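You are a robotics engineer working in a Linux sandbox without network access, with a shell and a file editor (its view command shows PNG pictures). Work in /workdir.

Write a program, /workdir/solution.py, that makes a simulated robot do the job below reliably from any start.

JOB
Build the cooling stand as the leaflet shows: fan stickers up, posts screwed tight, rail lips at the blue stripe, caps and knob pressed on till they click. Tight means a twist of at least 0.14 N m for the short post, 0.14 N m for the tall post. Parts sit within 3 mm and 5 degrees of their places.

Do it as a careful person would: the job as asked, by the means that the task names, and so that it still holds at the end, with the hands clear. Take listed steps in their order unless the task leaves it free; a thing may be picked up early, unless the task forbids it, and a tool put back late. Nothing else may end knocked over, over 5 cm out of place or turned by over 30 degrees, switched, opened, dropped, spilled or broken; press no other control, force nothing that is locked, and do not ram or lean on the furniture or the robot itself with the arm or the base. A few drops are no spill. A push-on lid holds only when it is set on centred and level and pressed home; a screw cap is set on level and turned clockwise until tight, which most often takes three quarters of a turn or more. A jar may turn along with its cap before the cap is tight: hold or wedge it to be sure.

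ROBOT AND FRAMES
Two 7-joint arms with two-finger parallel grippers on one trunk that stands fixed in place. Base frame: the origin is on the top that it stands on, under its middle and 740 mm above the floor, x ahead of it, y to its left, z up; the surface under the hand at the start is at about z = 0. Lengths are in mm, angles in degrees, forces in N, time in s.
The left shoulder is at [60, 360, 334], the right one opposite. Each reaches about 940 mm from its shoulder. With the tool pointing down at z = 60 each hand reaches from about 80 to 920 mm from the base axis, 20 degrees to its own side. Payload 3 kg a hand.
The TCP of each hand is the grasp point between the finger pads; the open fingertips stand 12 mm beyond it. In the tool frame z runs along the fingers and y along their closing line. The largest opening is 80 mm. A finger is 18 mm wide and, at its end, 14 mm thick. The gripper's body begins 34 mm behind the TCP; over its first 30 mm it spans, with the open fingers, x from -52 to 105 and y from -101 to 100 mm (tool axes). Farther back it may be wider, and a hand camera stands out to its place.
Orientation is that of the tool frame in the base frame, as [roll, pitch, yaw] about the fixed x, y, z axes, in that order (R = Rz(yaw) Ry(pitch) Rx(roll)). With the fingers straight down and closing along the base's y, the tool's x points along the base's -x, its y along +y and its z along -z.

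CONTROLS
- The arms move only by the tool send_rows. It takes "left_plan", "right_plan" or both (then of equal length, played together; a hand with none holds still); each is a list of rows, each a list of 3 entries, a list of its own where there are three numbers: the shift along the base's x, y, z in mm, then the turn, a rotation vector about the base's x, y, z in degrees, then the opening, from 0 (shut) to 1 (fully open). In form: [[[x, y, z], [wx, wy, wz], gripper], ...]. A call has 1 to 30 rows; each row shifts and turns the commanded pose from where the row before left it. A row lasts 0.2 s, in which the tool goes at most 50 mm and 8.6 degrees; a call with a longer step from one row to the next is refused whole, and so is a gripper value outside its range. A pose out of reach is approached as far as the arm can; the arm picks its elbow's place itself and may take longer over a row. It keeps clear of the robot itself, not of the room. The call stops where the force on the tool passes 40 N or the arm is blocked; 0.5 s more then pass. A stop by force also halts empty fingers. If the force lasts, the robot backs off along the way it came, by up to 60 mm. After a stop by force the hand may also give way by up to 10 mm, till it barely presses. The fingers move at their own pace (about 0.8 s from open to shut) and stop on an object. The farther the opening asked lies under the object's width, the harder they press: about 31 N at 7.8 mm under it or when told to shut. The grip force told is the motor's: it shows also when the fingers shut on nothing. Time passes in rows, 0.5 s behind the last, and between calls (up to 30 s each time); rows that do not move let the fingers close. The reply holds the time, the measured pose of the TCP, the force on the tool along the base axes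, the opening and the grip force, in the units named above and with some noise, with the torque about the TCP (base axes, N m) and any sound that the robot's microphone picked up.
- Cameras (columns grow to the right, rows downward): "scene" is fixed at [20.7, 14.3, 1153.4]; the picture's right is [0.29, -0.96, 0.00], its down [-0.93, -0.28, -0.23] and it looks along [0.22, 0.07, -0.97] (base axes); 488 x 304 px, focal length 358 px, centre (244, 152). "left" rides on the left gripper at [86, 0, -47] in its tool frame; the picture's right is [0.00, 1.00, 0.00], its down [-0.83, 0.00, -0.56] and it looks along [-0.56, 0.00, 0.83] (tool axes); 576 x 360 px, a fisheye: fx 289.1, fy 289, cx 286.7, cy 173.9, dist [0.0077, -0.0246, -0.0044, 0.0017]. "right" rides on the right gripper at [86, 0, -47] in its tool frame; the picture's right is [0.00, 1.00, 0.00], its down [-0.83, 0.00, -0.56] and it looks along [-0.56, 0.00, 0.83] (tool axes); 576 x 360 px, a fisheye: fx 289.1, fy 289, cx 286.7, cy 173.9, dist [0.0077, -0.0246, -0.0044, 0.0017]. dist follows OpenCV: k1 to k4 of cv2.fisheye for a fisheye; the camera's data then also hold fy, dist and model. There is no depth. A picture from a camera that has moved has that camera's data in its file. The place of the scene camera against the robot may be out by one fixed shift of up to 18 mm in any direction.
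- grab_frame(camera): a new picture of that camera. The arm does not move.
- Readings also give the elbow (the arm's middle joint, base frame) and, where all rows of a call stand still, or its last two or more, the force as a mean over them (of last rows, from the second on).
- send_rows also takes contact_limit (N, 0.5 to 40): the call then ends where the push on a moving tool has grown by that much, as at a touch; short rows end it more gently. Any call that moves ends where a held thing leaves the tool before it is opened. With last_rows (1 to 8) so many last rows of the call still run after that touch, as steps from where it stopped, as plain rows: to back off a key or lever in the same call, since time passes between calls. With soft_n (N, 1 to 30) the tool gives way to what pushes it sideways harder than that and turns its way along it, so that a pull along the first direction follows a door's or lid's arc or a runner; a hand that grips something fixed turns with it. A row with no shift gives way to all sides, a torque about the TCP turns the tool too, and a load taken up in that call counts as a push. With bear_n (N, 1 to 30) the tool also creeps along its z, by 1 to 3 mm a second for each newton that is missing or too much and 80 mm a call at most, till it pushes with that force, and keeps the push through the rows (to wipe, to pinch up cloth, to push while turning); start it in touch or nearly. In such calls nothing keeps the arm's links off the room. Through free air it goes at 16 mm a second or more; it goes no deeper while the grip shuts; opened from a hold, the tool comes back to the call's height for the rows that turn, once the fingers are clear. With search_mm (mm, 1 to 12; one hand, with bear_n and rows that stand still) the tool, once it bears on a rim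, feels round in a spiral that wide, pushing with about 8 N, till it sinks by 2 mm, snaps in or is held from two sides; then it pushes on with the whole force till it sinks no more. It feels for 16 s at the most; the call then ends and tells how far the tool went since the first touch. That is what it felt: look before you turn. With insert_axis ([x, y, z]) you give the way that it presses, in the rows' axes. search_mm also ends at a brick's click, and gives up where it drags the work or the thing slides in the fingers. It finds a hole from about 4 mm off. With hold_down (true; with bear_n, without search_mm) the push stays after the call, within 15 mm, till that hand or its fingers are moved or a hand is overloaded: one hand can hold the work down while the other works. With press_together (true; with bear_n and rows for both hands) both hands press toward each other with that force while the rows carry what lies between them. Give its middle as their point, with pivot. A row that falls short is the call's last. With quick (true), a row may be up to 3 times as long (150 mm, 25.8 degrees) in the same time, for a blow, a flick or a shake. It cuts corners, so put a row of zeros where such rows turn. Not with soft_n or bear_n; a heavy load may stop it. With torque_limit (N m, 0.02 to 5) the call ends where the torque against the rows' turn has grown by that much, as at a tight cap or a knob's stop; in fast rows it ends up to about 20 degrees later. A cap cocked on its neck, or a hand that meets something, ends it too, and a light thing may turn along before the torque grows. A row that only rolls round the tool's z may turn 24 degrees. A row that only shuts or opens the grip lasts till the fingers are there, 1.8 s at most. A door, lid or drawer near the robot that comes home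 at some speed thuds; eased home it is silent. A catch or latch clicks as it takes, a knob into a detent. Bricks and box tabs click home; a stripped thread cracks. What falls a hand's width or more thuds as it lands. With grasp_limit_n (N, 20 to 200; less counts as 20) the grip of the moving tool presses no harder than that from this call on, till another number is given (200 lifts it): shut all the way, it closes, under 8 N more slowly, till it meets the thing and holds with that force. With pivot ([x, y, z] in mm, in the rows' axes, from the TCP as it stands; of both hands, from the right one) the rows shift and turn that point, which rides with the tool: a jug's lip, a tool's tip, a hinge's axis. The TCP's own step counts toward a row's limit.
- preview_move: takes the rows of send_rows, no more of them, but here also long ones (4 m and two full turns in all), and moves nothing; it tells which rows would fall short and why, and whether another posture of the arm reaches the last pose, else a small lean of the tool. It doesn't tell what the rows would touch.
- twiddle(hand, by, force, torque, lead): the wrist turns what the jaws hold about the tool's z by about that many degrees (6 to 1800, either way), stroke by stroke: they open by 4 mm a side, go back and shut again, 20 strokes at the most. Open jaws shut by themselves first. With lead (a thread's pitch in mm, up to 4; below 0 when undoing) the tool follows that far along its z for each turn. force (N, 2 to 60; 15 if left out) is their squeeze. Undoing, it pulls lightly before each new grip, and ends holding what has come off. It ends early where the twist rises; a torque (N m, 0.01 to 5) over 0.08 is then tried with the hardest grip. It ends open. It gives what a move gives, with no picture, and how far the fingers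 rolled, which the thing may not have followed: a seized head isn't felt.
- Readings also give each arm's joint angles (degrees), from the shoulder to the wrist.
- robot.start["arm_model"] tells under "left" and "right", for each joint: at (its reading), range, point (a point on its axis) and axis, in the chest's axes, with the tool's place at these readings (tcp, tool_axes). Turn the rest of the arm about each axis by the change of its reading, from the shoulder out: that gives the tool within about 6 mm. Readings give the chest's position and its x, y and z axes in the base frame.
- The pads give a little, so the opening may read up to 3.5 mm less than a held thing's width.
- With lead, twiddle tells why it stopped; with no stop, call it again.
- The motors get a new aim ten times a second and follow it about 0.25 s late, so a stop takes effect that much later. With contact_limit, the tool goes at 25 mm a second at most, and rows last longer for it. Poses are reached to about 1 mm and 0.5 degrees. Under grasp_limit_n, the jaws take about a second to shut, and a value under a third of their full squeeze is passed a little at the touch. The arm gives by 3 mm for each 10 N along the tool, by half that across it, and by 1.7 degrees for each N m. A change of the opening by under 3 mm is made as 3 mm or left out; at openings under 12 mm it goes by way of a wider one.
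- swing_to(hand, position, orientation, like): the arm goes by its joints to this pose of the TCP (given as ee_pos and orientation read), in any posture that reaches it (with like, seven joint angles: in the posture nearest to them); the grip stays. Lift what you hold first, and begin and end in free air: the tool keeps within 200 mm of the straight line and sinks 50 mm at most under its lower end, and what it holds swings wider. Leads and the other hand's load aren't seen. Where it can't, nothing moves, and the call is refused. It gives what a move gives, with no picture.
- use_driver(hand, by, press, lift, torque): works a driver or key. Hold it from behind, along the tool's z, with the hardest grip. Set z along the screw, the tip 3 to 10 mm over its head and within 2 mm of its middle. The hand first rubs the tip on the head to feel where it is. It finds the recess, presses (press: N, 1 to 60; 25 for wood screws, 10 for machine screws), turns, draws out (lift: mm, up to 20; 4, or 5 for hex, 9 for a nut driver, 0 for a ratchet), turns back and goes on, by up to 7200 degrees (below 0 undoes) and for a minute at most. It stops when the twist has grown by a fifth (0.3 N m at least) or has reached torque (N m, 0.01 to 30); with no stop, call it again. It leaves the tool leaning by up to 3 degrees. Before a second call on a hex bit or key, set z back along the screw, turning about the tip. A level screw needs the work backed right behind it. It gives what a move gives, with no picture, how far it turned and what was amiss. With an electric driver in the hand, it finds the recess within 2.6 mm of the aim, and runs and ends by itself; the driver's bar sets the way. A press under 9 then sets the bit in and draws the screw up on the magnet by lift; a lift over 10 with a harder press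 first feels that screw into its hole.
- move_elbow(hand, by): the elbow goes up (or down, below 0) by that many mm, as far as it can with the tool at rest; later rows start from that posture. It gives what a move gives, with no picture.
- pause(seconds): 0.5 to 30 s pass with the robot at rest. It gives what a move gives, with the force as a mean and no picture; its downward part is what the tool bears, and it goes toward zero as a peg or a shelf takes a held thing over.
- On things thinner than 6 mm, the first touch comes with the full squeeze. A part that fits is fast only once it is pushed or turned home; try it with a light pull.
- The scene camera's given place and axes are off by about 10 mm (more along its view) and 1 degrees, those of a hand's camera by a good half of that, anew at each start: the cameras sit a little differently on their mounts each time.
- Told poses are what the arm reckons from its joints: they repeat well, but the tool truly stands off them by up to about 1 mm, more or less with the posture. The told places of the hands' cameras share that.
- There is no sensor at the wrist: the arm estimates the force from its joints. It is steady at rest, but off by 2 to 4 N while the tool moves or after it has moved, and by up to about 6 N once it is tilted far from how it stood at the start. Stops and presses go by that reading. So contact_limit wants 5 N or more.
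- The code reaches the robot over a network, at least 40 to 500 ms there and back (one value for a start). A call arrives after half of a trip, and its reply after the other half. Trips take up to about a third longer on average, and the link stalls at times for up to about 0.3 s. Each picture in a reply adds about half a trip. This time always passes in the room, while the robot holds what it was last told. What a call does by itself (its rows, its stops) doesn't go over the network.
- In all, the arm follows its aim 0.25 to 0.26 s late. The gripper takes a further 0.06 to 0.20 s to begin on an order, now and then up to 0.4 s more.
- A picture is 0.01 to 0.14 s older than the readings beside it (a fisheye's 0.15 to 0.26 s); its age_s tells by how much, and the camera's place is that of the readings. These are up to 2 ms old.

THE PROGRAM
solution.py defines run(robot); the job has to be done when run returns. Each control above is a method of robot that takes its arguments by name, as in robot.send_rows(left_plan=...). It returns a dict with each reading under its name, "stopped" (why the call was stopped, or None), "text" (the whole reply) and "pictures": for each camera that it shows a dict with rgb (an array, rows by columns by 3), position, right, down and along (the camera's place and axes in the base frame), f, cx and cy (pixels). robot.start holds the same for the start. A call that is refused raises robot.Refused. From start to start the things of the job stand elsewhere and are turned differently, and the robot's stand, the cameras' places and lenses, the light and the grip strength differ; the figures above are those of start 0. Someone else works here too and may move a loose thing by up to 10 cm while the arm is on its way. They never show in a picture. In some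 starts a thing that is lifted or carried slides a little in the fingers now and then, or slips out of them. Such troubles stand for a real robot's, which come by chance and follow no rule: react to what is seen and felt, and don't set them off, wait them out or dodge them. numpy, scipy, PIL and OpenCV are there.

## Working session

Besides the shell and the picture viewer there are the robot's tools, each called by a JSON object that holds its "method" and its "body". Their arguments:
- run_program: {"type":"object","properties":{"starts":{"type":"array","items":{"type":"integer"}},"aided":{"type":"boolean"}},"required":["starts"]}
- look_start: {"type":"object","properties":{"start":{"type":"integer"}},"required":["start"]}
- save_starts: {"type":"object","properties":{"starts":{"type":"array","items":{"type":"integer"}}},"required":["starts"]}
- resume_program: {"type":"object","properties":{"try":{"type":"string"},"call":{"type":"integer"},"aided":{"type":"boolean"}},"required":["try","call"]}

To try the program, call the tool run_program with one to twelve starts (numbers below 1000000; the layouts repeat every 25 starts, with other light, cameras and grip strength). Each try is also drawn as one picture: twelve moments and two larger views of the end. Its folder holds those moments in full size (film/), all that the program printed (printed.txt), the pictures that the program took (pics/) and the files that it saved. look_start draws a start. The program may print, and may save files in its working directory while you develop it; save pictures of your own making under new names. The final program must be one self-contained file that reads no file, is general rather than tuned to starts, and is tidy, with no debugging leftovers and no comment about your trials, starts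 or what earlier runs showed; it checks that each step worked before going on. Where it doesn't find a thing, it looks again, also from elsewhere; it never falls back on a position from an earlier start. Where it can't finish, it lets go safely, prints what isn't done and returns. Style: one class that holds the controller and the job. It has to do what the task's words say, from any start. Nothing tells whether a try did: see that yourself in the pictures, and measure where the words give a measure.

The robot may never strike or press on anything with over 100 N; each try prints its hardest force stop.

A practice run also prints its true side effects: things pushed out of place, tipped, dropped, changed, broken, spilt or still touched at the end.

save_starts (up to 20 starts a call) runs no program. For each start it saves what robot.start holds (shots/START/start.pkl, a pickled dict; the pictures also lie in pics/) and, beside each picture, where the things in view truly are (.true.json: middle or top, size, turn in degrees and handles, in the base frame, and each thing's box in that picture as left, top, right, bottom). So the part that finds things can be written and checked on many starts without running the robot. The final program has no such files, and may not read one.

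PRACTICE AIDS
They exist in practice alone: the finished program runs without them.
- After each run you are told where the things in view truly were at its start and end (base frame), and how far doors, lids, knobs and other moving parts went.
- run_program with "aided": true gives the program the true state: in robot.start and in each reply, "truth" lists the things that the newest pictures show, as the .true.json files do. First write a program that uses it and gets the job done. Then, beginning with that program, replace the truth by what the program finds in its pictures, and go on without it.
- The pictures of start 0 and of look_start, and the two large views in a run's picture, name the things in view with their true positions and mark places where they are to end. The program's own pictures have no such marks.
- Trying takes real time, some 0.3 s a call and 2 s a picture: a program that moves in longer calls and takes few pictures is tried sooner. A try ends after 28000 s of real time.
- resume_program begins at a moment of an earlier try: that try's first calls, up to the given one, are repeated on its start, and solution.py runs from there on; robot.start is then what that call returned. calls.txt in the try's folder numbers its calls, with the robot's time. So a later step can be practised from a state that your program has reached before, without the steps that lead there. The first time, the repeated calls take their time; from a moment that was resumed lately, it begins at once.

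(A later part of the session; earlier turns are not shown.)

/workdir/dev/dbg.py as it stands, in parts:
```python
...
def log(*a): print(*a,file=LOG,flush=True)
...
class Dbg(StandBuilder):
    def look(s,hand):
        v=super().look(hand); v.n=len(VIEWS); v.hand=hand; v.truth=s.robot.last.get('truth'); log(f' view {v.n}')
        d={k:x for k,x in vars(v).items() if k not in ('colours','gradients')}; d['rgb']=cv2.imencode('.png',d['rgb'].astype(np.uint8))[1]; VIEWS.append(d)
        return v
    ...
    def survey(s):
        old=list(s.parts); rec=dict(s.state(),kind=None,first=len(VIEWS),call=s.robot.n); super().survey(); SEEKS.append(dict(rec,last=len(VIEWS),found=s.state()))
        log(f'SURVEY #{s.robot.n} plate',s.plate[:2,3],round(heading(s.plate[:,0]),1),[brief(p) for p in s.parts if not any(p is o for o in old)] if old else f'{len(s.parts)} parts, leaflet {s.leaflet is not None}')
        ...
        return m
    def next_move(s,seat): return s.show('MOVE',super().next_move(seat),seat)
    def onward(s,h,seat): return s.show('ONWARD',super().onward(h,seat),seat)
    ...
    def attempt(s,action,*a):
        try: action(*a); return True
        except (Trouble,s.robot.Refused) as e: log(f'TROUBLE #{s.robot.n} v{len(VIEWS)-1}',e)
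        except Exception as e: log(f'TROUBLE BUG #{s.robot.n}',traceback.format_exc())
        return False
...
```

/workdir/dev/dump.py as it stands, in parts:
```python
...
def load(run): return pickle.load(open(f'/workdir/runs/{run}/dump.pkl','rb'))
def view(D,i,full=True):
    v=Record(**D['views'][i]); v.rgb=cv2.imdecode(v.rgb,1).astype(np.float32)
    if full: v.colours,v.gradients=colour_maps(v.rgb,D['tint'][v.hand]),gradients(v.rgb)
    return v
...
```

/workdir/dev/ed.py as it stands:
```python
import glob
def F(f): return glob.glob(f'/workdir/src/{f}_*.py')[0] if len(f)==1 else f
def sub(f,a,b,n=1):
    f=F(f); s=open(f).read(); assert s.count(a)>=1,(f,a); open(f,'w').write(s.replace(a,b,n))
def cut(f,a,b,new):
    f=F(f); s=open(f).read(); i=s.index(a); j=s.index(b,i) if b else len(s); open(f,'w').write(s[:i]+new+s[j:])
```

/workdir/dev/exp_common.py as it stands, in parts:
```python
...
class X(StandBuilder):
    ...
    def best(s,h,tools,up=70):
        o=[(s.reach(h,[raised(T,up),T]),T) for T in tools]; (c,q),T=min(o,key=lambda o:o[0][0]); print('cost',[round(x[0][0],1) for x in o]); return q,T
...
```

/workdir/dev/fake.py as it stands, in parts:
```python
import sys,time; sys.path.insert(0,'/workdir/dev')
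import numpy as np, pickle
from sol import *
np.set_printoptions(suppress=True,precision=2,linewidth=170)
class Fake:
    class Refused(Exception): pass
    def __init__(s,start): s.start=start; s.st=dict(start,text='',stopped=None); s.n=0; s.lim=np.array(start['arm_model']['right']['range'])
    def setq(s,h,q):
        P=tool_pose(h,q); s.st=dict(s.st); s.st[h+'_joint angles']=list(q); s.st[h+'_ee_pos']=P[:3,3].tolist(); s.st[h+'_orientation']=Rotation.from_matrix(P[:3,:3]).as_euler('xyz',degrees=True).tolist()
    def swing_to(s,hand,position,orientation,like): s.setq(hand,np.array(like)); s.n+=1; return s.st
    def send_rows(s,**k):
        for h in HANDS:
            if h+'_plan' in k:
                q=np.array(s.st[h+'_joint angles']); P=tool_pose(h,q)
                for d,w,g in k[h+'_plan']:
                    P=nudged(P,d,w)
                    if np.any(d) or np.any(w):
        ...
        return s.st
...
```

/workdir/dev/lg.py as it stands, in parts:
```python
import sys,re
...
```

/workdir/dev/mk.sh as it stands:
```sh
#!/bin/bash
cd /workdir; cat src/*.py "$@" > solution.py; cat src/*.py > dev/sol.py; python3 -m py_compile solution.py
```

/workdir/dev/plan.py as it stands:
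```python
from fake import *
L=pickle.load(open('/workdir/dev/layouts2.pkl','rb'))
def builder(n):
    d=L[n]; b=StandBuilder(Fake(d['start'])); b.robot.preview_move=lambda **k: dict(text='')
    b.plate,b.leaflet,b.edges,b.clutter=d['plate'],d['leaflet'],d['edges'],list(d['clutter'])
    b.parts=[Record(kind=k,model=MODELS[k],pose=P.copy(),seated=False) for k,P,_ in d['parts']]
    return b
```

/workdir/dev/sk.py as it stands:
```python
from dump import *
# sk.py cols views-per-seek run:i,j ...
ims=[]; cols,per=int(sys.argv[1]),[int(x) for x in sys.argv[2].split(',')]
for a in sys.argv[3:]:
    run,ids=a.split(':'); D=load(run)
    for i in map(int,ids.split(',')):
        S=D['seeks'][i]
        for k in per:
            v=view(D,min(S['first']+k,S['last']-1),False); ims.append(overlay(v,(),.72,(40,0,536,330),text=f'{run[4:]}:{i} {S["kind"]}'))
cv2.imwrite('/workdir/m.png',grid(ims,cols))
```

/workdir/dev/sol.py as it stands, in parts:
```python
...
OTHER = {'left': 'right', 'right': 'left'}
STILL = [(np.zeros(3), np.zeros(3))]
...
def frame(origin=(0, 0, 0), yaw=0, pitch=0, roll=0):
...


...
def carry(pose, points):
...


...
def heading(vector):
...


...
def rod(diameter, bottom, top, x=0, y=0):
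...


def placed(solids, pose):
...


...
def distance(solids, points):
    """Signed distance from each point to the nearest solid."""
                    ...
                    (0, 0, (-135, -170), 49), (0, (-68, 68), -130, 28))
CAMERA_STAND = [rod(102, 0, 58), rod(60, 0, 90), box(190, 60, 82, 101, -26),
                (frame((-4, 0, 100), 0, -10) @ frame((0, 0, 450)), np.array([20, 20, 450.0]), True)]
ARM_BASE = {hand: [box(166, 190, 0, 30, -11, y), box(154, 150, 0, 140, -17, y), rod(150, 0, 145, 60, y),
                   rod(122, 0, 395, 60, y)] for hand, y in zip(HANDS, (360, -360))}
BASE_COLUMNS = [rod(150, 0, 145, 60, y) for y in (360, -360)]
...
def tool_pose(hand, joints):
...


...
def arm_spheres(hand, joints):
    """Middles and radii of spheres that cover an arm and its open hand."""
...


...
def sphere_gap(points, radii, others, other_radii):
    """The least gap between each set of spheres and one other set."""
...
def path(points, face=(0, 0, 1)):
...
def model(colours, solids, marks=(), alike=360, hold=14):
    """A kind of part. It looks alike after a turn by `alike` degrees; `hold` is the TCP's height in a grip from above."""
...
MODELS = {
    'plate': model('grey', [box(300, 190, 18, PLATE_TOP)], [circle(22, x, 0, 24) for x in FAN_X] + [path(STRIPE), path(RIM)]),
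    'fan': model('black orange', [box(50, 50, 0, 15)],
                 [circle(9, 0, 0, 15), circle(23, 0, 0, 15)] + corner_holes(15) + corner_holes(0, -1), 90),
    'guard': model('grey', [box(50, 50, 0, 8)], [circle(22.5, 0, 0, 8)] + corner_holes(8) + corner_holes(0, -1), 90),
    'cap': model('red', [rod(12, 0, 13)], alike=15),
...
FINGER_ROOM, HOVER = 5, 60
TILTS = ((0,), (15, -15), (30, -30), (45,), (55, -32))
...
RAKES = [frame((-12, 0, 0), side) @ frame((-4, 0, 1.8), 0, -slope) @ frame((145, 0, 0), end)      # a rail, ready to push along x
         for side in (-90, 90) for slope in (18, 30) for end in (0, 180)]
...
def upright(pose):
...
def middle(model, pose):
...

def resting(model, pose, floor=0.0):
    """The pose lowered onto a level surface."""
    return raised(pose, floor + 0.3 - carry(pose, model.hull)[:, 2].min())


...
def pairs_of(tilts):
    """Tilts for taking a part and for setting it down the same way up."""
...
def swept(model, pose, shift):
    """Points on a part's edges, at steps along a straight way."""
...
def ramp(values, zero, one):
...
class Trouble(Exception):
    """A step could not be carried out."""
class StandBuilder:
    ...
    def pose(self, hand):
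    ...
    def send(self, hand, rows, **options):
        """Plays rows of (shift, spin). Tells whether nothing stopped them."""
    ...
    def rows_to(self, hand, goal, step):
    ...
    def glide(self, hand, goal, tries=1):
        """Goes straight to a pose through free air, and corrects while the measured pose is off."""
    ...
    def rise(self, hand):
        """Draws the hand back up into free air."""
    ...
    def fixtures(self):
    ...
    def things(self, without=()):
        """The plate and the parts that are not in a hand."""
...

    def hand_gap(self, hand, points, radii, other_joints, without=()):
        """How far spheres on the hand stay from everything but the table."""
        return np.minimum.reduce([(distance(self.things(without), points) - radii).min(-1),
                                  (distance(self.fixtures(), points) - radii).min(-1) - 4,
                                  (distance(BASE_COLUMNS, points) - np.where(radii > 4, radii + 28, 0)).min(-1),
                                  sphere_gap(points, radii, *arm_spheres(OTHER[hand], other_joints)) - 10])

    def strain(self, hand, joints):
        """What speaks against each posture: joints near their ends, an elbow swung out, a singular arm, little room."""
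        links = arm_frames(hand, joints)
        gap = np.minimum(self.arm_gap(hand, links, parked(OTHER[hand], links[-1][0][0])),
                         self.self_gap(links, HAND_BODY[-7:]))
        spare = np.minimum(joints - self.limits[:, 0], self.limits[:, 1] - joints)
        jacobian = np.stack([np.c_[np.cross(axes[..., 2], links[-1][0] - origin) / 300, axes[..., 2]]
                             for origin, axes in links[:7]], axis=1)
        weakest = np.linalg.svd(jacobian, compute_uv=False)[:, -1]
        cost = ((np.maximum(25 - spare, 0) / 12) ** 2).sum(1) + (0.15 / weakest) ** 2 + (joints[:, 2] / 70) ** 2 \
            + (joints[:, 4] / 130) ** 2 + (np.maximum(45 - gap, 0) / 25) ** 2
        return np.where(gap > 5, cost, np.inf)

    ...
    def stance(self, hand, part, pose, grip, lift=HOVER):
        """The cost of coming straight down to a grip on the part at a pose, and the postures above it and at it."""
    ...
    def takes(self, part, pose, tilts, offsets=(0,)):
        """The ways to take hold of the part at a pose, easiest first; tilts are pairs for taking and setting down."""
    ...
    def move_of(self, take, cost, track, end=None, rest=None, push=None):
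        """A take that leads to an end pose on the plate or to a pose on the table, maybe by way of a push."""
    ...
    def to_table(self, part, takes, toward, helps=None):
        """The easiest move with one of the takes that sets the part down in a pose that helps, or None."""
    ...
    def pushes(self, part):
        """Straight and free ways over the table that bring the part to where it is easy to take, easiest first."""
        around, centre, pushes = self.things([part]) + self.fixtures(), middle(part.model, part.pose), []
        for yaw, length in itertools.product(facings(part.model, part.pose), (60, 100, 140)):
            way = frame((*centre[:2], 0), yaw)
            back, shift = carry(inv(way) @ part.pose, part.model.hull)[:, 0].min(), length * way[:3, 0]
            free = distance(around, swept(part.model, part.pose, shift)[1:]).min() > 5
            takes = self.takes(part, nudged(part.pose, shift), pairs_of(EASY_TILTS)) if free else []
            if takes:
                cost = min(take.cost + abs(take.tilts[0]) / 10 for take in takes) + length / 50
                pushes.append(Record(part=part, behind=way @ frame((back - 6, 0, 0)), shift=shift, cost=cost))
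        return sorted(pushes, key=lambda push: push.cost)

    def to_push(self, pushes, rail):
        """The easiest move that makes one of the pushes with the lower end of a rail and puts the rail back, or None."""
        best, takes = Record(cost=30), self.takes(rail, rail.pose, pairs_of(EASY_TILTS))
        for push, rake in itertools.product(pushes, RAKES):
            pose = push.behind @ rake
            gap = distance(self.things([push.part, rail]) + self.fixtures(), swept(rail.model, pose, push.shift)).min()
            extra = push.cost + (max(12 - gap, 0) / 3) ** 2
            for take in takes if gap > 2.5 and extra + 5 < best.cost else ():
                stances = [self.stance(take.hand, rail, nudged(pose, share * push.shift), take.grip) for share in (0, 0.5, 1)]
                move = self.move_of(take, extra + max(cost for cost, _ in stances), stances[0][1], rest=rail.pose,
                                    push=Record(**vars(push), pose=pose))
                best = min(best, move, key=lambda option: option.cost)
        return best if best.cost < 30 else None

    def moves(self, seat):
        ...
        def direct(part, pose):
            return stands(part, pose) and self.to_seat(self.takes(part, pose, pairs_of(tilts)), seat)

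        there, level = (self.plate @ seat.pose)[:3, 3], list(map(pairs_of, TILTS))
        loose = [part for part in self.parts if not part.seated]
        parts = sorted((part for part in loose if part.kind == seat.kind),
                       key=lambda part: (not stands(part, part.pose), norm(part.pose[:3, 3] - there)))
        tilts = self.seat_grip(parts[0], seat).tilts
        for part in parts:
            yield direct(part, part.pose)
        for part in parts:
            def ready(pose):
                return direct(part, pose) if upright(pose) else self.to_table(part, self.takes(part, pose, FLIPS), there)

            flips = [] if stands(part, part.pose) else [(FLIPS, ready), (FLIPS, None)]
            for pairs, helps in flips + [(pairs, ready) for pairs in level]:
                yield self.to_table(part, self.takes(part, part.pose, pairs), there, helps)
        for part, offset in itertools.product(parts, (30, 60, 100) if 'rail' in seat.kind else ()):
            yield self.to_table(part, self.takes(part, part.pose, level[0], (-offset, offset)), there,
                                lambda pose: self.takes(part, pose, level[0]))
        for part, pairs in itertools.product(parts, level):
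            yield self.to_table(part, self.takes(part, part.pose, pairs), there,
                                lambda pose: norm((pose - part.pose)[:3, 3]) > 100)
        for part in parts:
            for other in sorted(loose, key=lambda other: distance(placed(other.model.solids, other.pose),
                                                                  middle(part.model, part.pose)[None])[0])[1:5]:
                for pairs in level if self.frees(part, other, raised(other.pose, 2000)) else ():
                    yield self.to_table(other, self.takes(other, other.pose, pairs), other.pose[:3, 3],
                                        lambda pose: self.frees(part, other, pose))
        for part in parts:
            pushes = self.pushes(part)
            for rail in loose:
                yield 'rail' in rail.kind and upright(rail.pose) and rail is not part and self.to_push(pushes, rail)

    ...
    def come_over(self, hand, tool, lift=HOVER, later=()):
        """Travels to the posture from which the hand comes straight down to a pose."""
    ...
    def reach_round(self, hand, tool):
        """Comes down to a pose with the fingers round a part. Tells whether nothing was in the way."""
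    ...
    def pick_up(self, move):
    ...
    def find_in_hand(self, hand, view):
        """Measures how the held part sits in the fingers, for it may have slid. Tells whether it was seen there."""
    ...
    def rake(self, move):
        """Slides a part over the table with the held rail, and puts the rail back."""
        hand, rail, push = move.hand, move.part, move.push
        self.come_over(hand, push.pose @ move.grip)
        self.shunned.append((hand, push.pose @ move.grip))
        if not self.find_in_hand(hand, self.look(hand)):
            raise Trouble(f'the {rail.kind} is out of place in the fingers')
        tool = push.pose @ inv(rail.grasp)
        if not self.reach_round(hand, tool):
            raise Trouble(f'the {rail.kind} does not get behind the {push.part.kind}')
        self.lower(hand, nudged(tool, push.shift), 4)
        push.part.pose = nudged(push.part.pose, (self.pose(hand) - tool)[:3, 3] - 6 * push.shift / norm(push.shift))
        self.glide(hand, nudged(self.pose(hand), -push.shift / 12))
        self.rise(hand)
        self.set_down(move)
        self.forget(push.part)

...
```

View /workdir/m.png

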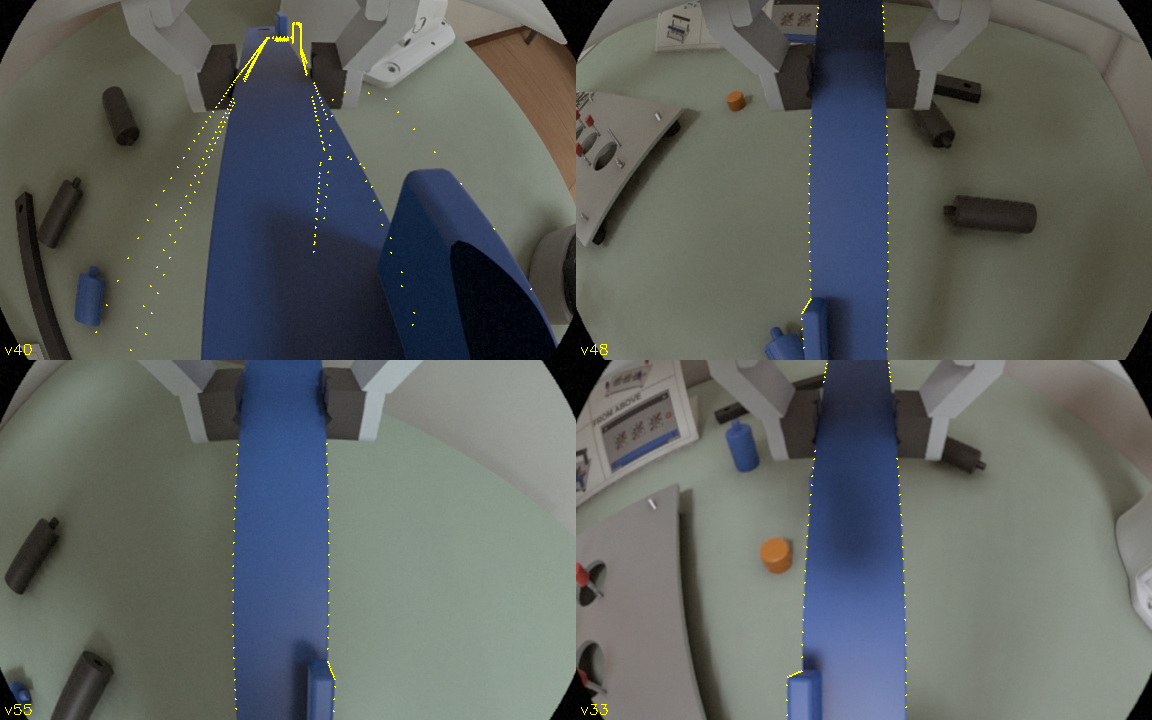

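```bash
cd /workdir/dev && cat > t44.py <<'E'
from dump import *
D=load('024_start24')
f=[f for f in D['fits'] if f[1]==[40]][0]; v=view(D,40,False); grasp=inv(v.tool)@f[3]
m=MODELS['lipped rail']
for q in np.linspace([13,-5,33,162,7,21,-72],[52,30,29,108,-27,61,-23],11).tolist()+[[53,29,29,108,-28,61,-21]]:
    T=tool_pose('left',np.array(q,float)); P=carry(T@grasp,m.edges[:,0]); d=distance(ARM_BASE['right']+CAMERA_STAND,P); i=d.argmin()
    print(np.round(T[:3,3]),round(d.min(),1),P[i].round(), 'r',norm(P[i,:2]-(60,-360)).round())
print(D['start']['arm_model'].keys())
E
python3 t44.py; cd ..; ls runs/024_start24/film | head -20; python3 - <<'E'
import cv2,glob
a=cv2.imread('/workdir/start0/pics/000_scene.png'); print(a.shape)
E
```

```text
[327. 100. 126.] 197.0 [266. -26.  86.] r 392.0
[320.  59. 130.] 187.5 [253. -64.  91.] r 353.0
[311.  21. 133.] 183.7 [240. -96.  82.] r 319.0
[300. -14. 137.] 184.3 [ 233. -115.   88.] r 300.0
[287. -48. 140.] 172.6 [ 210. -163.   96.] r 248.0
[274. -79. 143.] 141.1 [ 195. -191.   95.] r 216.0
[ 260. -108.  144.] 111.3 [ 180. -218.   92.] r 186.0
[ 246. -136.  146.] 83.5 [ 167. -243.   88.] r 158.0
[ 232. -161.  146.] 57.5 [ 154. -267.   82.] r 133.0
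[ 217. -186.  146.] 33.6 [ 142. -289.   76.] r 109.0
[ 202. -208.  145.] 12.2 [ 132. -311.   69.] r 87.0
[ 197. -214.  154.] 6.0 [ 129. -318.   79.] r 81.0
dict_keys(['left', 'right'])
00_0s.png
01_29s.png
02_54s.png
03_83s.png
04_141s.png
05_178s.png
06_212s.png
07_267s.png
08_332s.png
09_469s.png
10_556s.png
11_665s.png
(304, 488, 3)
```

```bash
cd /workdir && python3 - <<'E'
import sys; sys.path.insert(0,'dev')
from plan import *
R=[]
for n in range(25):
    b=builder(n)
    for p in b.parts+[Record(kind='plate',model=MODELS['plate'],pose=b.plate)]:
        P=carry(p.pose,p.model.edges[:,0])
        for c in ((60,-360),(60,360),(0,0)):
            d=P[:,:2]-c; i=norm(d,axis=1).argmin(); R.append((round(norm(d[i])),round(heading(d[i])),c[1],n,p.kind))
print(sorted(r for r in R if r[2])[:16]); print(sorted(r for r in R if not r[2])[:8])
E
cat > dev/exp_base.py <<'E'
class Exp(Dbg):
    def build(s):
        s.survey(); rail=[p for p in s.parts if p.kind=='lipped rail'][0]
        t=[t for t in s.takes(rail,rail.pose,[(30,30)]) if t.hand=='left']
        def goal(c,az,r,z,end): return frame((*c,0),az)@frame((r,0,z),0,-30)@frame((145,0,0),end)
        cands=[(s.stance('left',rail,goal((60,-360),30,125,40,e),k.grip),k,e) for k in t for e in (0,180)]
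        st,k,e=min(cands,key=lambda c:c[0][0]); m=s.move_of(k,*st,rest=rail.pose); s.pick_up(m)
        for c,az,r0 in (((60,-360),30,125),((60,-360),0,125),((60,-360),70,125),((60,-360),100,125),((0,0),-30,100),((0,0),-70,100)):
            for z in (3,60):
                def go():
                    s.stances={}
                    s.come_over('left',goal(c,az,r0,z,e)@m.grip); s.find_in_hand('left',s.look('left'))
                    if not s.reach_round('left',goal(c,az,r0,z,e)@inv(rail.grasp)): raise Trouble('not down')
                    T=goal(c,az,r0-50,z,e)@inv(rail.grasp); ok=s.send('left',s.rows_to('left',T,1.5)+STILL,contact_limit=6)
                    P=carry(s.pose('left')@rail.grasp,rail.model.edges[:,0]); d=norm(P[:,:2]-c,axis=1); i=d.argmin()
                    log('SEEK PROBE',c,az,z,ok,'r',round(d[i],1),P[i],s.now['left_contact_force'],s.now['stopped'])
                    s.glide('left',goal(c,az,r0,z,e)@inv(rail.grasp))
                s.attempt(go); s.rise('left')
BUILDER=Exp
E
bash dev/mk.sh dev/dbg.py dev/exp_base.py
```

```text
[(92, 78, 360, 5, 'fan'), (96, -1, 360, 24, 'fan'), (96, 15, 360, 20, 'fan'), (98, 9, -360, 7, 'cap'), (98, 18, 360, 7, 'fan'), (99, -3, 360, 6, 'fan'), (102, 20, -360, 24, 'cap'), (102, 33, -360, 11, 'cap'), (103, -47, 360, 21, 'fan'), (103, 69, -360, 19, 'cap'), (105, -32, 360, 17, 'fan'), (105, 47, 360, 14, 'fan'), (106, -1, -360, 20, 'cap'), (107, -9, 360, 10, 'fan'), (108, -45, -360, 3, 'cap'), (108, -35, 360, 1, 'fan')]
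[(73, -53, 0, 11, 'fan'), (76, -47, 0, 3, 'cap'), (79, -18, 0, 23, 'cap'), (80, 15, 0, 17, 'plate'), (84, 44, 0, 12, 'plate'), (85, 34, 0, 23, 'plate'), (86, 29, 0, 19, 'plate'), (91, 31, 0, 0, 'plate')]
```

{"method": "run_program", "body": {"starts": [15]}}

```text
start 15: the program ran to its end; ended at 347 s after 198 calls; force stops 0; side effects: cool rail is still touched; picture: runs/025_start15/film.png
truly, at the start (base frame, mm): cooler plate middle [237.0, -85.0, 27.0], turned -3.0 degrees; small fan middle [321.0, 70.0, 8.0], turned -62.0 degrees; fan guard middle [363.0, 167.0, 16.0], turned -94.0 degrees; small fan middle [84.0, 120.0, 8.0], turned 180.0 degrees; fan guard middle [366.0, 252.0, 16.0], turned -91.0 degrees; small fan middle [99.0, 232.0, 8.0], turned -155.0 degrees; fan guard middle [363.0, 339.0, 16.0], turned -86.0 degrees; lipped rail middle [448.0, 164.0, 14.0], turned -93.0 degrees; plain rail middle [455.0, -346.0, 7.0], turned -92.0 degrees; pin cap middle [188.0, -230.0, 7.0], turned -114.0 degrees; pin cap middle [205.0, -310.0, 7.0], turned 49.0 degrees; pin cap middle [263.0, -264.0, 7.0], turned -75.0 degrees; pin cap middle [277.0, -331.0, 7.0], turned -170.0 degrees; pin cap middle [298.0, -506.0, 7.0], turned -165.0 degrees; pin cap middle [193.0, -556.0, 7.0], turned 171.0 degrees; short post middle [372.0, -238.0, 13.0], turned 77.0 degrees
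truly, at the end (base frame, mm): cooler plate middle [237.0, -85.0, 27.0], turned -3.0 degrees; small fan middle [321.0, 70.0, 8.0], turned -62.0 degrees; fan guard middle [363.0, 167.0, 16.0], turned -94.0 degrees; small fan middle [84.0, 120.0, 8.0], turned 180.0 degrees; fan guard middle [366.0, 252.0, 16.0], turned -91.0 degrees; small fan middle [99.0, 232.0, 8.0], turned -155.0 degrees; fan guard middle [363.0, 339.0, 16.0], turned -86.0 degrees; lipped rail middle [186.0, -108.0, 204.0], turned -28.0 degrees; plain rail middle [455.0, -346.0, 7.0], turned -92.0 degrees; pin cap middle [188.0, -230.0, 7.0], turned -114.0 degrees; pin cap middle [205.0, -310.0, 7.0], turned 49.0 degrees; pin cap middle [263.0, -264.0, 7.0], turned -75.0 degrees; pin cap middle [277.0, -331.0, 7.0], turned -170.0 degrees; pin cap middle [298.0, -506.0, 7.0], turned -165.0 degrees; pin cap middle [193.0, -556.0, 7.0], turned 171.0 degrees; short post middle [372.0, -238.0, 13.0], turned 77.0 degrees
```

```bash
cd /workdir && grep -E "^(SEEK|TROUBLE)" runs/025_start15/debug.log | cut -c1-170
```

```text
SEEK PROBE (60, -360) 30 3 True r 79.0 [ 128.8 -321.1   15.6] [2.2, -0.7, -0.1] None
SEEK PROBE (60, -360) 30 60 False r 99.7 [ 145.9 -309.3   71.8] [2.2, 1.4, -0.2] stopped in row 15 (left hand): the force on the tool changed by as much as was asked; the
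SEEK PROBE (60, -360) 0 3 True r 77.1 [ 137.1 -361.1   14.9] [1.9, -0.6, 0.1] None
SEEK PROBE (60, -360) 0 60 False r 97.2 [ 157.2 -360.5   71.7] [3.8, -0.5, -0.1] stopped in row 18 (left hand): the force on the tool changed by as much as was asked; the
SEEK PROBE (60, -360) 70 3 False r 83.2 [  88.5 -281.8   14.1] [1.8, -0.2, -1.4] stopped in row 27 (left hand): the force on the tool changed by as much as was asked; the
SEEK PROBE (60, -360) 70 60 False r 99.5 [  93.3 -266.3   71.3] [2.6, 2.6, -0.1] stopped in row 16 (left hand): the force on the tool changed by as much as was asked; the
TROUBLE #153 v25 not down
SEEK PROBE (60, -360) 100 60 False r 85.5 [  46.3 -275.6   71.6] [0.7, 2.6, -0.1] stopped in row 25 (left hand): the force on the tool changed by as much as was asked; th
SEEK PROBE (0, 0) -30 3 False r 59.8 [ 51.9 -29.8  14.1] [2.9, -2.1, -0.2] stopped in row 28 (left hand): the force on the tool changed by as much as was asked; the comma
SEEK PROBE (0, 0) -30 60 True r 42.5 [ 36.6 -21.7  71.6] [1.4, -0.9, -1.5] None
TROUBLE #198 v28 the left hand does not reach its place
TROUBLE #198 v28 the left hand does not reach its place
```

```bash
cd /workdir && grep -E "^MOVE.*fan" runs/020_start{5,7}/debug.log | cut -c1-150; n=$(grep -E "^MOVE.*fan.*55" runs/020_start5/debug.log | head -1 | sed -E 's/MOVE #([0-9]+).*/\1/'); python3 dev/lg.py 020_start5 $n $((n+24)) | cut -c1-170 | tail -18
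```

```text
runs/020_start5/debug.log:MOVE #63 fan at [223. 235.   8.] r cost 7 tilts (0, 0) seat [-75.   0.  24.]
runs/020_start5/debug.log:MOVE #86 fan at [218. 383.   8.] r cost 9 tilts (-15, -15) table [290. -90.   0.]
runs/020_start5/debug.log:MOVE #125 fan at [290. -88.   8.] l cost 8 tilts (0, 0) seat [ 0.  0. 24.]
runs/020_start5/debug.log:MOVE #154 fan at [104. 470.   8.] l cost 3 tilts (55, 55) table [220. 494.   0.]
runs/020_start5/debug.log:MOVE #198 fan at [221. 493.   8.] l cost 21 tilts (0, 0) seat [75.  0. 24.]
runs/020_start7/debug.log:MOVE #63 fan at [217. 510.   8.] l cost 20 tilts (0, 0) seat [-75.   0.  24.]
runs/020_start7/debug.log:MOVE #91 fan at [125. 527.   8.] l cost 28 tilts (0, 0) seat [ 0.  0. 24.]
runs/020_start7/debug.log:MOVE #118 fan at [181. 388.   8.] l cost 2 tilts (55, 55) table [214. 501.   0.]
runs/020_start7/debug.log:MOVE #164 fan at [213. 500.   8.] l cost 20 tilts (0, 0) seat [75.  0. 24.]
#159 L(1,0,0,0.75) -> t287.5 [107.9,488.8,80.7] F[1.6,1.8,0.4] T-0.17 w60.2 g0.1
fit pick_up fan v31 x[-0.3  0.5  0.   0.   0.  -0.3] d[0.1 0.1 0. ] share 0.96 n224 fill 0.86
#161 L(2,[0.2,0.4,0],[-0.1,0.2,-0.5],0.75) -> t289.1 [108,488.8,80.6] F[1.3,1.3,-0.1] T-0.18 w60.2 g0.0
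#162 L(16,[0.1,0.4,-56.7],[0,-0.3,-0.1],0.75) contac=10 -> t293.0 [108.1,489.1,23.8] F[0.5,0.7,2.9] T-0.11 w60.2 g0.0
#163 L(3,[0,0.1,-2.9],[0,0.2,0],0.75) contac=10 -> t294.3 [108.3,489,21.1] F[0.1,2.7,1.5] T07 w60.2 g0.1
#164 L(1,0,0,0.0) -> t295.9 [108.3,489,21.1] F[0.3,1.6,2.4] T-0.1 w49.2 g43.1
#165 L(6,[0,0,60.3],0,0.0) -> t297.8 [108,488.4,81.5] F[0.2,0.6,-0.9] T-0.14 w49.2 g42.5
#166 swing_to hand=left [-64,15,15,150,6,70,7] -> t299.4 [230.5,509.8,80.8] F[0.9,0.2,0.3] T-0.21 w49.2 g43.2
#168 L(1,0,0,0.0) -> t300.5 [230.4,509.9,80.7] F[0.5,1,0.4] T-0.15 w49.2 g42.5
fit find_in_hand fan v32 x[-0.7  0.6  0.8  0.   0.1  0. ] d[0.2 0.1 0.2] share 0.90 n208 fill 0.79
#170 L(2,[0.3,-0.1,0],[0.2,0.1,-0.3],0.0) -> t301.9 [230.5,509.8,80.6] F[0.4,2.4,0.4] T08 w49.2 g43.0
#171 L(15,[0.2,0,-52.4],[0.2,0.1,0.2],0.0) contac=10 -> t305.7 [230.5,509.8,29] F[2.6,1.5,2.1] T-0.27 w49.2 g42.9
#172 L(8,[0.2,0,-7.5],[-0.2,0,0.2],0.0) contac=10 -> t308.0 [230.6,509.8,21.3] F[2,-0.5,1.8] T-0.26 w49.2 g43.4
#173 L(1,0,0,0.75) -> t309.1 [230.6,509.9,21.2] F[0.9,1.3,2.1] T-0.16 w60.2 g0.0
#174 L(5,[0.1,0,59.6],0,0.75) -> t310.8 [230.2,509.5,80.8] F[2.6,1.1,-0.2] T-0.44 w60.2 g0.0
#175 L(1,0,0,1.0) -> t312.1 [230.2,509.5,80.7] F[2.5,1.2,-0.2] T-0.43 w80.0 g0.0
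#176 swing_to hand=left [-38,-13,2,158,-3,69,-4] -> t313.9 [259.1,515.9,173.5] F[2.9,-0.1,-2.1] T-0.19 w80.0 g0.2
#177 L(1,0,0,1.0) -> t314.8 [259.1,516,173.3] F[2.9,0,-2.2] T-0.17 w80.0 g0.2
```

```bash
cd /workdir
cat > /tmp/e.py <<'E'
import sys; sys.path.insert(0,'/workdir/dev')
from ed import *
cut('d','    def hand_gap(self','    def strain(','''    def fixed_gap(self, points, radii, without=()):
        """How far spheres stay from the things, the room and the robot's bases, which bulge out over their feet."""
        bulge = np.where(radii > 4, radii + 28, 22 * ramp(points[..., 2], 15, 60))
        return np.minimum.reduce([distance(self.things(without), points) - radii, distance(BASE_COLUMNS, points) - bulge,
                                  distance(self.fixtures(), points) - radii - 4]).min(-1)

    def hand_gap(self, hand, points, radii, other_joints, without=()):
        """How far spheres on the hand stay from everything but the table."""
        return np.minimum(self.fixed_gap(points, radii, without),
                          sphere_gap(points, radii, *arm_spheres(OTHER[hand], other_joints)) - 10)

''')
cut('f','''                cost = min(take.cost + abs''','''        return sorted(pushes''','''                cost = min(take.cost + abs(take.tilts[0]) / 10 for take in takes) + length / 50
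                pushes += [Record(part=part, behind=way @ frame((back - lead, 0, 0)), lead=lead * way[:3, 0], cost=cost + lead / 20,
                                  shift=shift + lead * way[:3, 0]) for lead in (6, 26)]
''')
sub('f','''            gap = distance(self.things([push.part, rail]) + self.fixtures(), swept(rail.model, pose, push.shift)).min()
''','''            gap = min(self.fixed_gap(swept(rail.model, pose, shift), 0, [push.part, rail]).min()
                      for shift in (push.shift, (0, 0, HOVER)))
''')
sub('f','''        for push, rake in itertools.product(pushes, RAKES):
''','''        for push, rake in itertools.product(pushes if takes else (), RAKES):
            if push.cost + 5 > best.cost:
                break
''')
sub('g','- 6 * push.shift / norm(push.shift))','- push.lead)')
sub('a','rod(102, 0, 58)','rod(116, 0, 58)')
E
python3 /tmp/e.py && bash dev/mk.sh dev/dbg.py && cd dev && export OMP_NUM_THREADS=1 OPENBLAS_NUM_THREADS=1 && (timeout 560 python3 t16.py 24 3 11 19 5 > /tmp/a.txt 2>&1 & timeout 560 python3 t16.py 7 20 23 8 6 > /tmp/b.txt 2>&1; wait); sort -n /tmp/a.txt /tmp/b.txt | sed -E 's/ g:.* c:([^ ]*( [^k][^:][^ ]*)*) k:.*/ ... \1/' | cut -c1-250
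```

```text
3 74s f:r8 f:r8 f:l16 ... <push cap [-103. -103.] lipped rail r24/12 57s>r23
5 27s f:r7 f:r9/-15>l8 f:l3/55>l21 ... l4/-30>l9
6 26s f:l17 f:r2/-15>r7 f:l6/55>l7 ... l5/55>l7
7 81s f:l20 f:l27 f:l2/55>l19 ... <push cap [-43. 160.] lipped rail l12/12 61s>l9
8 26s f:r7 f:r13 f:r1/-30>r10 ... r9/55>l7
11 54s f:r10 f:l16/-15^163>l7 f:r2/-30>l14 ... <push cap [  83. -144.] lipped rail l15/0 41s>r22
19 70s f:r8 f:l19 f:l24 ... <push cap [ 103. -103.] lipped rail l11/3 55s>l3/-30>l7
20 57s f:r9 f:r9 f:r3/55>r7 ... <push cap [-38. 141.] lipped rail l12/0 41s>l2/-15>l7
23 79s f:r7 f:r2/-30>r8 f:l14/-15>r10 ... <push cap [-17. -64.] lipped rail l10/12 64s>l24
24 73s f:r8 f:l22 f:[guard]r2>r10/-32>r7 ... !!the cap cannot be taken [ 161. -322.]
```

```bash
cd /workdir && cat > /tmp/e.py <<'E'
import sys; sys.path.insert(0,'/workdir/dev')
from ed import *
cut('f','''        for part in parts:
            for other in sorted(loose''','    def next_move(','''        for part in parts:
            pushes = self.pushes(part)
            for rail in loose:
                yield 'rail' in rail.kind and upright(rail.pose) and rail is not part and self.to_push(pushes, rail)
        for part in parts:
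            near = [other for other in loose if other is not part and apart(part, other.model, other.pose) < 150]
            near.sort(key=lambda other: (not self.frees(part, other), apart(part, other.model, other.pose)))
            for other, pairs in itertools.product(near, level):
                yield self.to_table(other, self.takes(other, other.pose, pairs), other.pose[:3, 3],
                                    lambda pose: apart(part, other.model, pose) > 160)

    def frees(self, part, other):
        """Whether the part could be taken if another one were not there."""
        parts, self.parts, self.stances = self.parts, [kept for kept in self.parts if kept is not other], {}
        free = any(self.takes(part, part.pose, pairs_of(tilts)) for tilts in TILTS)
        self.parts, self.stances = parts, {}
        return free

''')
sub('b','''def resting(model''','''def apart(part, model, pose):
    """How far a model at a pose is from the middle of a part."""
    return distance(placed(model.solids, pose), middle(part.model, part.pose)[None])[0]


def resting(model''')
E
python3 /tmp/e.py && bash dev/mk.sh dev/dbg.py && cd dev && export OMP_NUM_THREADS=1 OPENBLAS_NUM_THREADS=1 && (timeout 560 python3 t16.py 24 > /tmp/a.txt 2>&1 & timeout 560 python3 t16.py 7 3 > /tmp/b.txt 2>&1; wait); sort -n /tmp/a.txt /tmp/b.txt | cut -c1-330
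```

```text
3 69s f:r8 f:r8 f:l16 g:r3 g:r4 g:l9 c:l13 c:l9 c:l18/45>l7 c:l6/-30>l7 c:l9/-30>l7 c:<push cap [-103. -103.] lipped rail r24/12 53s>r23 k:l4 s:l5/50>r10^165 s:l1>r8/-32>l2 t:r5/-32>r7 t:r15>l4/-32>l1 l:l4^158 p:r2
7 68s f:l20 f:l27 f:l2/55>l19 g:r4 g:l11 g:l8 c:r7 c:r12 c:r14 c:l10 c:r4/-15>l10 c:<push cap [-43. 160.] lipped rail l12/12 51s>l9 k:l4 s:r6/-32>r6 s:l1>l5/50>l2 t:l6/-32>r5 t:l4>l5/-32>l1 l:l12^252 p:r2
24 111s f:r8 f:l22 f:<push fan [ 22. 104.] lipped rail l18/12 4s>l22 g:r3 g:l13 g:l8 c:r9 c:r9 c:r13 c:l11 c:l11 c:[short post]l2/-15><push cap [-83. 144.] lipped rail l9/12 94s>r22 k:l5 s:r5/50>r12^159 s:r7/-32>l3 t:l2>l9/-32>r4 t:l3/-32>l1 l:l12^255 p:l2>r2
```

```bash
cd /workdir
cp -r src dev/src_v2; cat dev/exp_drop.py; cat dev/t33.py; python3 - <<'E'
import sys; sys.path.insert(0,'/workdir/dev')
from dump import *
D=load('019_start1'); S=D['seeks'][1]; print({k:(v if k not in('parts','found','clutter','truth') else '...') for k,v in S.items()}); print(S['truth'] if not isinstance(S['truth'],list) else S['truth'][:2])
E
```

```text
class Dropper(Dbg):
    def build(s):
        rng=np.random.default_rng(int(abs(s.now['left_ee_pos'][0]*10+s.now['right_ee_pos'][1]*1000)))
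        s.survey(); mode=rng.integers(3); log('MODE',mode)
        if mode==0: order=[(0,0),(1,1),(2,1),(3,0),(3,1),(3,1),(17,1),(18,1),(12,1)]
        elif mode==1: order=[(0,0),(1,0),(2,0),(3,1),(4,1),(5,1),(13,1),(15,1),(18,1),(12,1)]
        else: order=[(i,0) for i in range(6)]+[(6,0)]+[(i,1) for i in (7,8,9,10,12,14,16,17)]
        for i,drop in order:
            seat=s.seats[i]
            for k in range(4):
                if drop:
                    if s.attempt(s.drop,seat,rng): break
                    s.attempt(s.back_off)
                    if s.holder(): s.attempt(s.put_down,s.holder())
                    if s.lost: s.seek(s.lost.pop()); break
                elif not seat.done and not s.attempt(s.advance,seat): s.attempt(s.back_off)
    def drop(s,seat,rng):
        s.stances={}
        takes=[t for p in s.parts if p.kind==seat.kind and not p.seated for t in s.takes(p,p.pose,[(0,0)])]
        if not takes: return
        t=min(takes,key=lambda t:t.cost); h,part=t.hand,t.part; t.track=(); t.rest=None; s.pick_up(t)
        for k in range(60):
            how=rng.choice(['plate','edge','seat','table'],p=[.25,.2,.2,.35]); tilt=0; z=rng.uniform(95,125)+(30 if 'post' in part.kind else 0); speed=rng.uniform(0,25)
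            if how=='plate': xy=carry(s.plate,(rng.uniform(-150,150),rng.uniform(-95,95),0))[:2]
            if how=='edge': xy=carry(s.plate,(rng.uniform(-150,150),rng.choice([-1,1])*rng.uniform(88,112),0))[:2]
            if how=='seat': xy=(s.plate@seat.pose)[:2,3]+rng.normal(0,8,2); speed=rng.uniform(0,5)
            if how=='table': xy=np.array([rng.uniform(200,430),rng.uniform(-450,450)]); tilt=rng.choice([-60,-45,60,75,90,100]); z=rng.uniform(110,140)
            if how=='table' and distance(s.things(),np.array([[*xy,5]]))[0]<50: continue
            yaw=rng.uniform(0,360); P=tool_frame((*xy,z),yaw,tilt)
            if 'rail' in part.kind and how=='table': P=nudged(tool_frame((*xy,z+20),yaw,0),(0,0,0),turn('z',yaw)[:,0]*rng.choice([-1,1])*rng.uniform(35,60))
            if s.visit(h,[P]): break
        a=rng.uniform(0,6.28); v=[speed*np.cos(a),speed*np.sin(a),0]; w=s.opening(h)
        s.held[h]=None; part.pose=s.pose(h)@part.grasp
        s.note(s.robot.send_rows(**{h+'_plan':[[(-2*np.array(v)).tolist(),[0,0,0],0]]+[[[0,0,0],[0,0,0],0]] if speed<24 else [[[0,0,0],[0,0,0],0]]}))
        s.jaws[h]=min((w+12)/80,1); s.note(s.robot.send_rows(**{h+'_plan':[[v,[0,0,0],0]]+[[v,[0,0,0],s.jaws[h]]]*3}))
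        s.robot.pause(seconds=2); s.forget(part); lost=s.lost.pop()
        rec=dict(s.state(),kind=lost.kind,spot=lost.spot,first=len(VIEWS),call=s.robot.n,how=(str(how),float(tilt),float(speed))); views=s.look_round(lost.spot); SEEKS.append(dict(rec,last=len(VIEWS)))
        name={'fan':'small fan','guard':'fan guard','cap':'pin cap','knob':'speed knob'}.get(part.kind,part.kind)
        known=[middle(p.model,p.pose) for p in s.parts if p.kind==part.kind]+[c for k,c in s.dropped if k==part.kind]
        T=[t for v in views for t in v.truth or [] if t['name']==name and all(norm(np.array(t['centre'])-c)>9 for c in known)]
        T=min(T,key=lambda t:norm(t['centre']-lost.spot)) if T else None; SEEKS[-1]['truth']=T
        log('DROP',len(SEEKS)-1,part.kind,how,f'tilt {tilt} v{speed*5:.0f}',lost.spot.round(),len(views),'views ->',T and (T['centre'],T['tilt'],T['foot_top_z']))
        if T:
            s.dropped.append((part.kind,np.array(T['centre'])))
            s.clutter=s.clutter+(placed([box(T['size'][0],T['size'][1],*T['foot_top_z'])],frame((*T['centre'][:2],0),T['yaw'])) if 'rail' in part.kind else [rod(max(T['size'])*1.2,*T['foot_top_z'],*T['centre'][:2])])
    dropped=[]
    def missing(s,kind): return super().missing(kind)-sum(k==kind for k,c in s.dropped)
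BUILDER=Dropper
from dump import *
ims=[]
def shade(v):
    L=tints(v.rgb,.9)[...,2]; s=cv2.resize(blurred(L,2),None,fx=.25,fy=.25,interpolation=cv2.INTER_AREA); s=cv2.medianBlur(s,5)
    c=cv2.morphologyEx(s,cv2.MORPH_CLOSE,cv2.getStructuringElement(cv2.MORPH_ELLIPSE,(25,25)))
    return cv2.resize(c,L.shape[::-1])-L
for run,i,k in (('1',1,1),('13',2,2),('13',6,1),('14',4,0),('14',4,1),('22',6,1),('22',6,3),('16',1,1),('16',1,2),('8',5,2),('17',8,0),('4',1,1),('4',5,1),('23',3,2),('9',1,1)):
    D=load('019_start'+run); S=D['seeks'][i]; v=view(D,S['first']+k,True); g=shade(v)
    f=lambda im: cv2.resize(im,None,fx=.52,fy=.52,interpolation=cv2.INTER_AREA)
    ims+=[f(overlay(v,text=f'{run}:{i}')),f(cv2.applyColorMap(np.uint8(np.clip(g/1.2,0,1)*255)[::-1,::-1].copy(),cv2.COLORMAP_JET))]
cv2.imwrite('/workdir/m.png',grid(ims,6))
{'plate': array([[ -1. ,  -0.1,   0. , 256.4],
       [  0.1,  -1. ,   0. ,  39.9],
       [  0. ,   0. ,   1. ,   0. ],
       [  0. ,   0. ,   0. ,   1. ]]), 'leaflet': array([[  0.,   1.,   0., 486.],
       [ -1.,   0.,   0., -36.],
       [  0.,   0.,   1.,   0.],
       [  0.,   0.,   0.,   1.]]), 'edges': (np.float64(-678.0), np.float64(776.0)), 'clutter': '...', 'parts': '...', 'seats': [3, None, None, None, None, None, None, None, None, None, None, None, None, None, None, None, None, None, None], 'kind': 'fan', 'spot': array([259.3,  45.7,  90.4]), 'first': 22, 'call': 121, 'how': ('seat', 0.0, 3.4170625393519725), 'last': 27, 'truth': '...'}
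{'name': 'small fan', 'centre': [244.0, 56.0, 32.0], 'size': [50.0, 50.0, 15.0], 'yaw': -52.0, 'tilt': 0, 'foot_top_z': [24.0, 39.0]}
```

```bash
cd /workdir/dev && cat > drops.py <<'E'
from dump import *
IDS={1:range(1,6),13:range(1,8),14:range(1,6),22:range(2,9),16:(1,2,3,5,6),23:(1,2,3),4:range(1,7),8:range(2,7),9:(1,3,4,5,7),17:range(2,10)}
CASES=[(f'019_start{s}',i) for s in IDS for i in IDS[s]]
_c={}
def case(run,i):
    if run not in _c: _c.clear(); _c[run]=load(run)
    return _c[run],_c[run]['seeks'][i]
if __name__=='__main__':
    rows=[]
    for run,i in CASES:
        D,S=case(run,i); T=S['truth']; c=np.array(T['centre']); l=carry(inv(S['plate']),c)
        rows.append(f"{S['kind']:11s} {run[9:]}:{i} {S['how'][0]:5s} moved {norm(c[:2]-S['spot'][:2]):4.0f} plate({l[0]:4.0f},{l[1]:4.0f}) tilt {T['tilt']} z{[int(z) for z in T['foot_top_z']]} v{S['last']-S['first']}")
    rows.sort(); print('\n'.join(rows))
E
python3 drops.py
```

```text
Traceback (most recent call last):
  File "/workdir/dev/drops.py", line 11, in <module>
    D,S=case(run,i); T=S['truth']; c=np.array(T['centre']); l=carry(inv(S['plate']),c)
                                              ~^^^^^^^^^^
TypeError: 'NoneType' object is not subscriptable
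```

```bash
cd /workdir/dev && sed -i "s/D,S=case(run,i); T=S\['truth'\]; c=/D,S=case(run,i); T=S['truth']\n        if not T: print('no truth',run,i,S['kind'],S['how'],S['spot']); continue\n        c=/" drops.py && python3 drops.py
```

```text
no truth 019_start1 2 guard ('edge', 0.0, 4.893802055766644) [204.2 -55.5  95.6]
no truth 019_start1 3 guard ('plate', 0.0, 15.184774094146864) [165.6  80.7  88.2]
no truth 019_start1 4 lipped rail ('plate', 0.0, 16.2094446831441) [191.   82.3 116.1]
no truth 019_start1 5 knob ('seat', 0.0, 2.1592726360607495) [134.2  44.1 116.8]
no truth 019_start13 1 fan ('plate', 0.0, 14.848239123988144) [317.  194.5  90.3]
no truth 019_start13 2 fan ('seat', 0.0, 1.6646668214979188) [293.7 -32.3 116.2]
no truth 019_start13 7 knob ('plate', 0.0, 22.878904454201418) [327.4  44.1  92.2]
no truth 019_start14 5 knob ('edge', 0.0, 20.14822389026295) [191.1 122.1 118.3]
no truth 019_start22 3 guard ('table', -45.0, 12.621315598054911) [ 199.4 -402.4  129.1]
no truth 019_start22 4 guard ('edge', 0.0, 22.341056343587375) [188.9  28.5  91.6]
no truth 019_start22 5 short post ('seat', 0.0, 1.9661058563465539) [239.2 223.2 129.5]
no truth 019_start22 6 tall post ('plate', 0.0, 7.787897735749713) [303.6 173.2 125.9]
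no truth 019_start22 7 plain rail ('seat', 0.0, 0.06171760756218725) [376.9  87.1 106.9]
no truth 019_start22 8 knob ('plate', 0.0, 17.87270327867783) [207.6 159.7 111.9]
no truth 019_start16 2 guard ('edge', 0.0, 1.6578372488685629) [103.4  39.7  98.9]
no truth 019_start16 3 guard ('seat', 0.0, 0.303009540555087) [199.3  16.  112.6]
no truth 019_start16 5 plain rail ('edge', 0.0, 14.269486712033466) [291.5 -15.8 110.7]
no truth 019_start16 6 knob ('plate', 0.0, 22.7052351164968) [285.3  62.6 109.2]
no truth 019_start4 3 guard ('seat', 0.0, 2.0270508744321485) [252.4 230.3 101.5]
no truth 019_start4 6 knob ('seat', 0.0, 3.9229004122004767) [255.   42.6  90.7]
no truth 019_start8 6 knob ('edge', 0.0, 15.438746843749257) [121.1  63.5 105.6]
no truth 019_start9 7 knob ('seat', 0.0, 0.09032749272162022) [407.2  61.8 108.8]
no truth 019_start17 6 knob ('seat', 0.0, 2.745215500356638) [379.2  23.7 111.4]
no truth 019_start17 8 tall post ('edge', 0.0, 0.7969066238070005) [374.3 -81.2 141.8]
cap         17:2 plate moved   13 plate(  41,   2) tilt 90 z[23, 37] v5
cap         17:3 seat  moved   64 plate(  45, -36) tilt 90 z[22, 38] v5
cap         17:4 seat  moved   42 plate(  35, -24) tilt 87 z[22, 38] v5
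cap         17:5 plate moved    3 plate(  18, -74) tilt 0 z[24, 37] v5
fan         14:1 edge  moved   92 plate(-113,-178) tilt 180 z[0, 15] v5
fan         16:1 seat  moved   20 plate(  -1,  -8) tilt 126 z[9, 74] v5
fan         1:1 seat  moved   18 plate(  14, -15) tilt 0 z[24, 39] v5
fan         4:1 edge  moved    4 plate(  78,  93) tilt 0 z[24, 39] v5
fan         4:2 seat  moved    4 plate(  60,  13) tilt 0 z[24, 39] v5
fan         8:2 plate moved    5 plate( -66, -60) tilt 18 z[24, 53] v5
fan         9:1 plate moved  105 plate(-243, -75) tilt 180 z[0, 15] v5
guard       13:3 plate moved   67 plate( 178,  39) tilt 180 z[0, 8] v5
guard       13:4 seat  moved    3 plate( -90,  18) tilt 0 z[47, 55] v5
guard       14:2 edge  moved   51 plate(-119,-139) tilt 161 z[0, 29] v5
guard       22:2 plate moved   54 plate(-109,-125) tilt 0 z[0, 8] v5
guard       23:1 plate moved    3 plate( -86,   3) tilt 9 z[47, 63] v5
guard       23:2 plate moved   46 plate(  65, -74) tilt 180 z[24, 32] v5
guard       4:4 edge  moved   22 plate(  96,-121) tilt 23 z[0, 34] v5
guard       8:3 plate moved    4 plate( 104, -51) tilt 0 z[24, 32] v5
guard       8:4 plate moved    4 plate(-128,  -2) tilt 0 z[24, 32] v5
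guard       9:3 seat  moved    5 plate( -70,   5) tilt 9 z[47, 63] v5
guard       9:4 table moved   15 plate( -55,-186) tilt 0 z[0, 8] v5
lipped rail 13:5 plate moved   89 plate(-215, -30) tilt 0 z[15, 43] v4
lipped rail 14:3 plate moved   38 plate(-157,  -2) tilt 97 z[-2, 72] v5
lipped rail 17:9 seat  moved   17 plate( -22, -83) tilt 73 z[0, 87] v5
lipped rail 9:5 edge  moved   48 plate(  56, -86) tilt 137 z[-5, 70] v5
plain rail  13:6 plate moved   42 plate( -62, -65) tilt 162 z[24, 50] v5
plain rail  14:4 plate moved   67 plate( 134, -57) tilt 29 z[24, 48] v4
plain rail  23:3 plate moved   19 plate(  19,  67) tilt 0 z[24, 38] v5
plain rail  4:5 seat  moved    6 plate(  -5,  62) tilt 87 z[24, 68] v5
plain rail  8:5 plate moved    4 plate( 111,  22) tilt 91 z[19, 63] v5
short post  17:7 edge  moved   25 plate(-121, 129) tilt 90 z[-3, 28] v4
```

```bash
cd /workdir/dev && python3 sk.py 5 1 019_start1:1,2,3,4,5 019_start13:1,2,7 019_start22:4,5,6,7,8 019_start17:2,3,6,8 019_start16:1,5 019_start8:5
```

```text
(no output)
```

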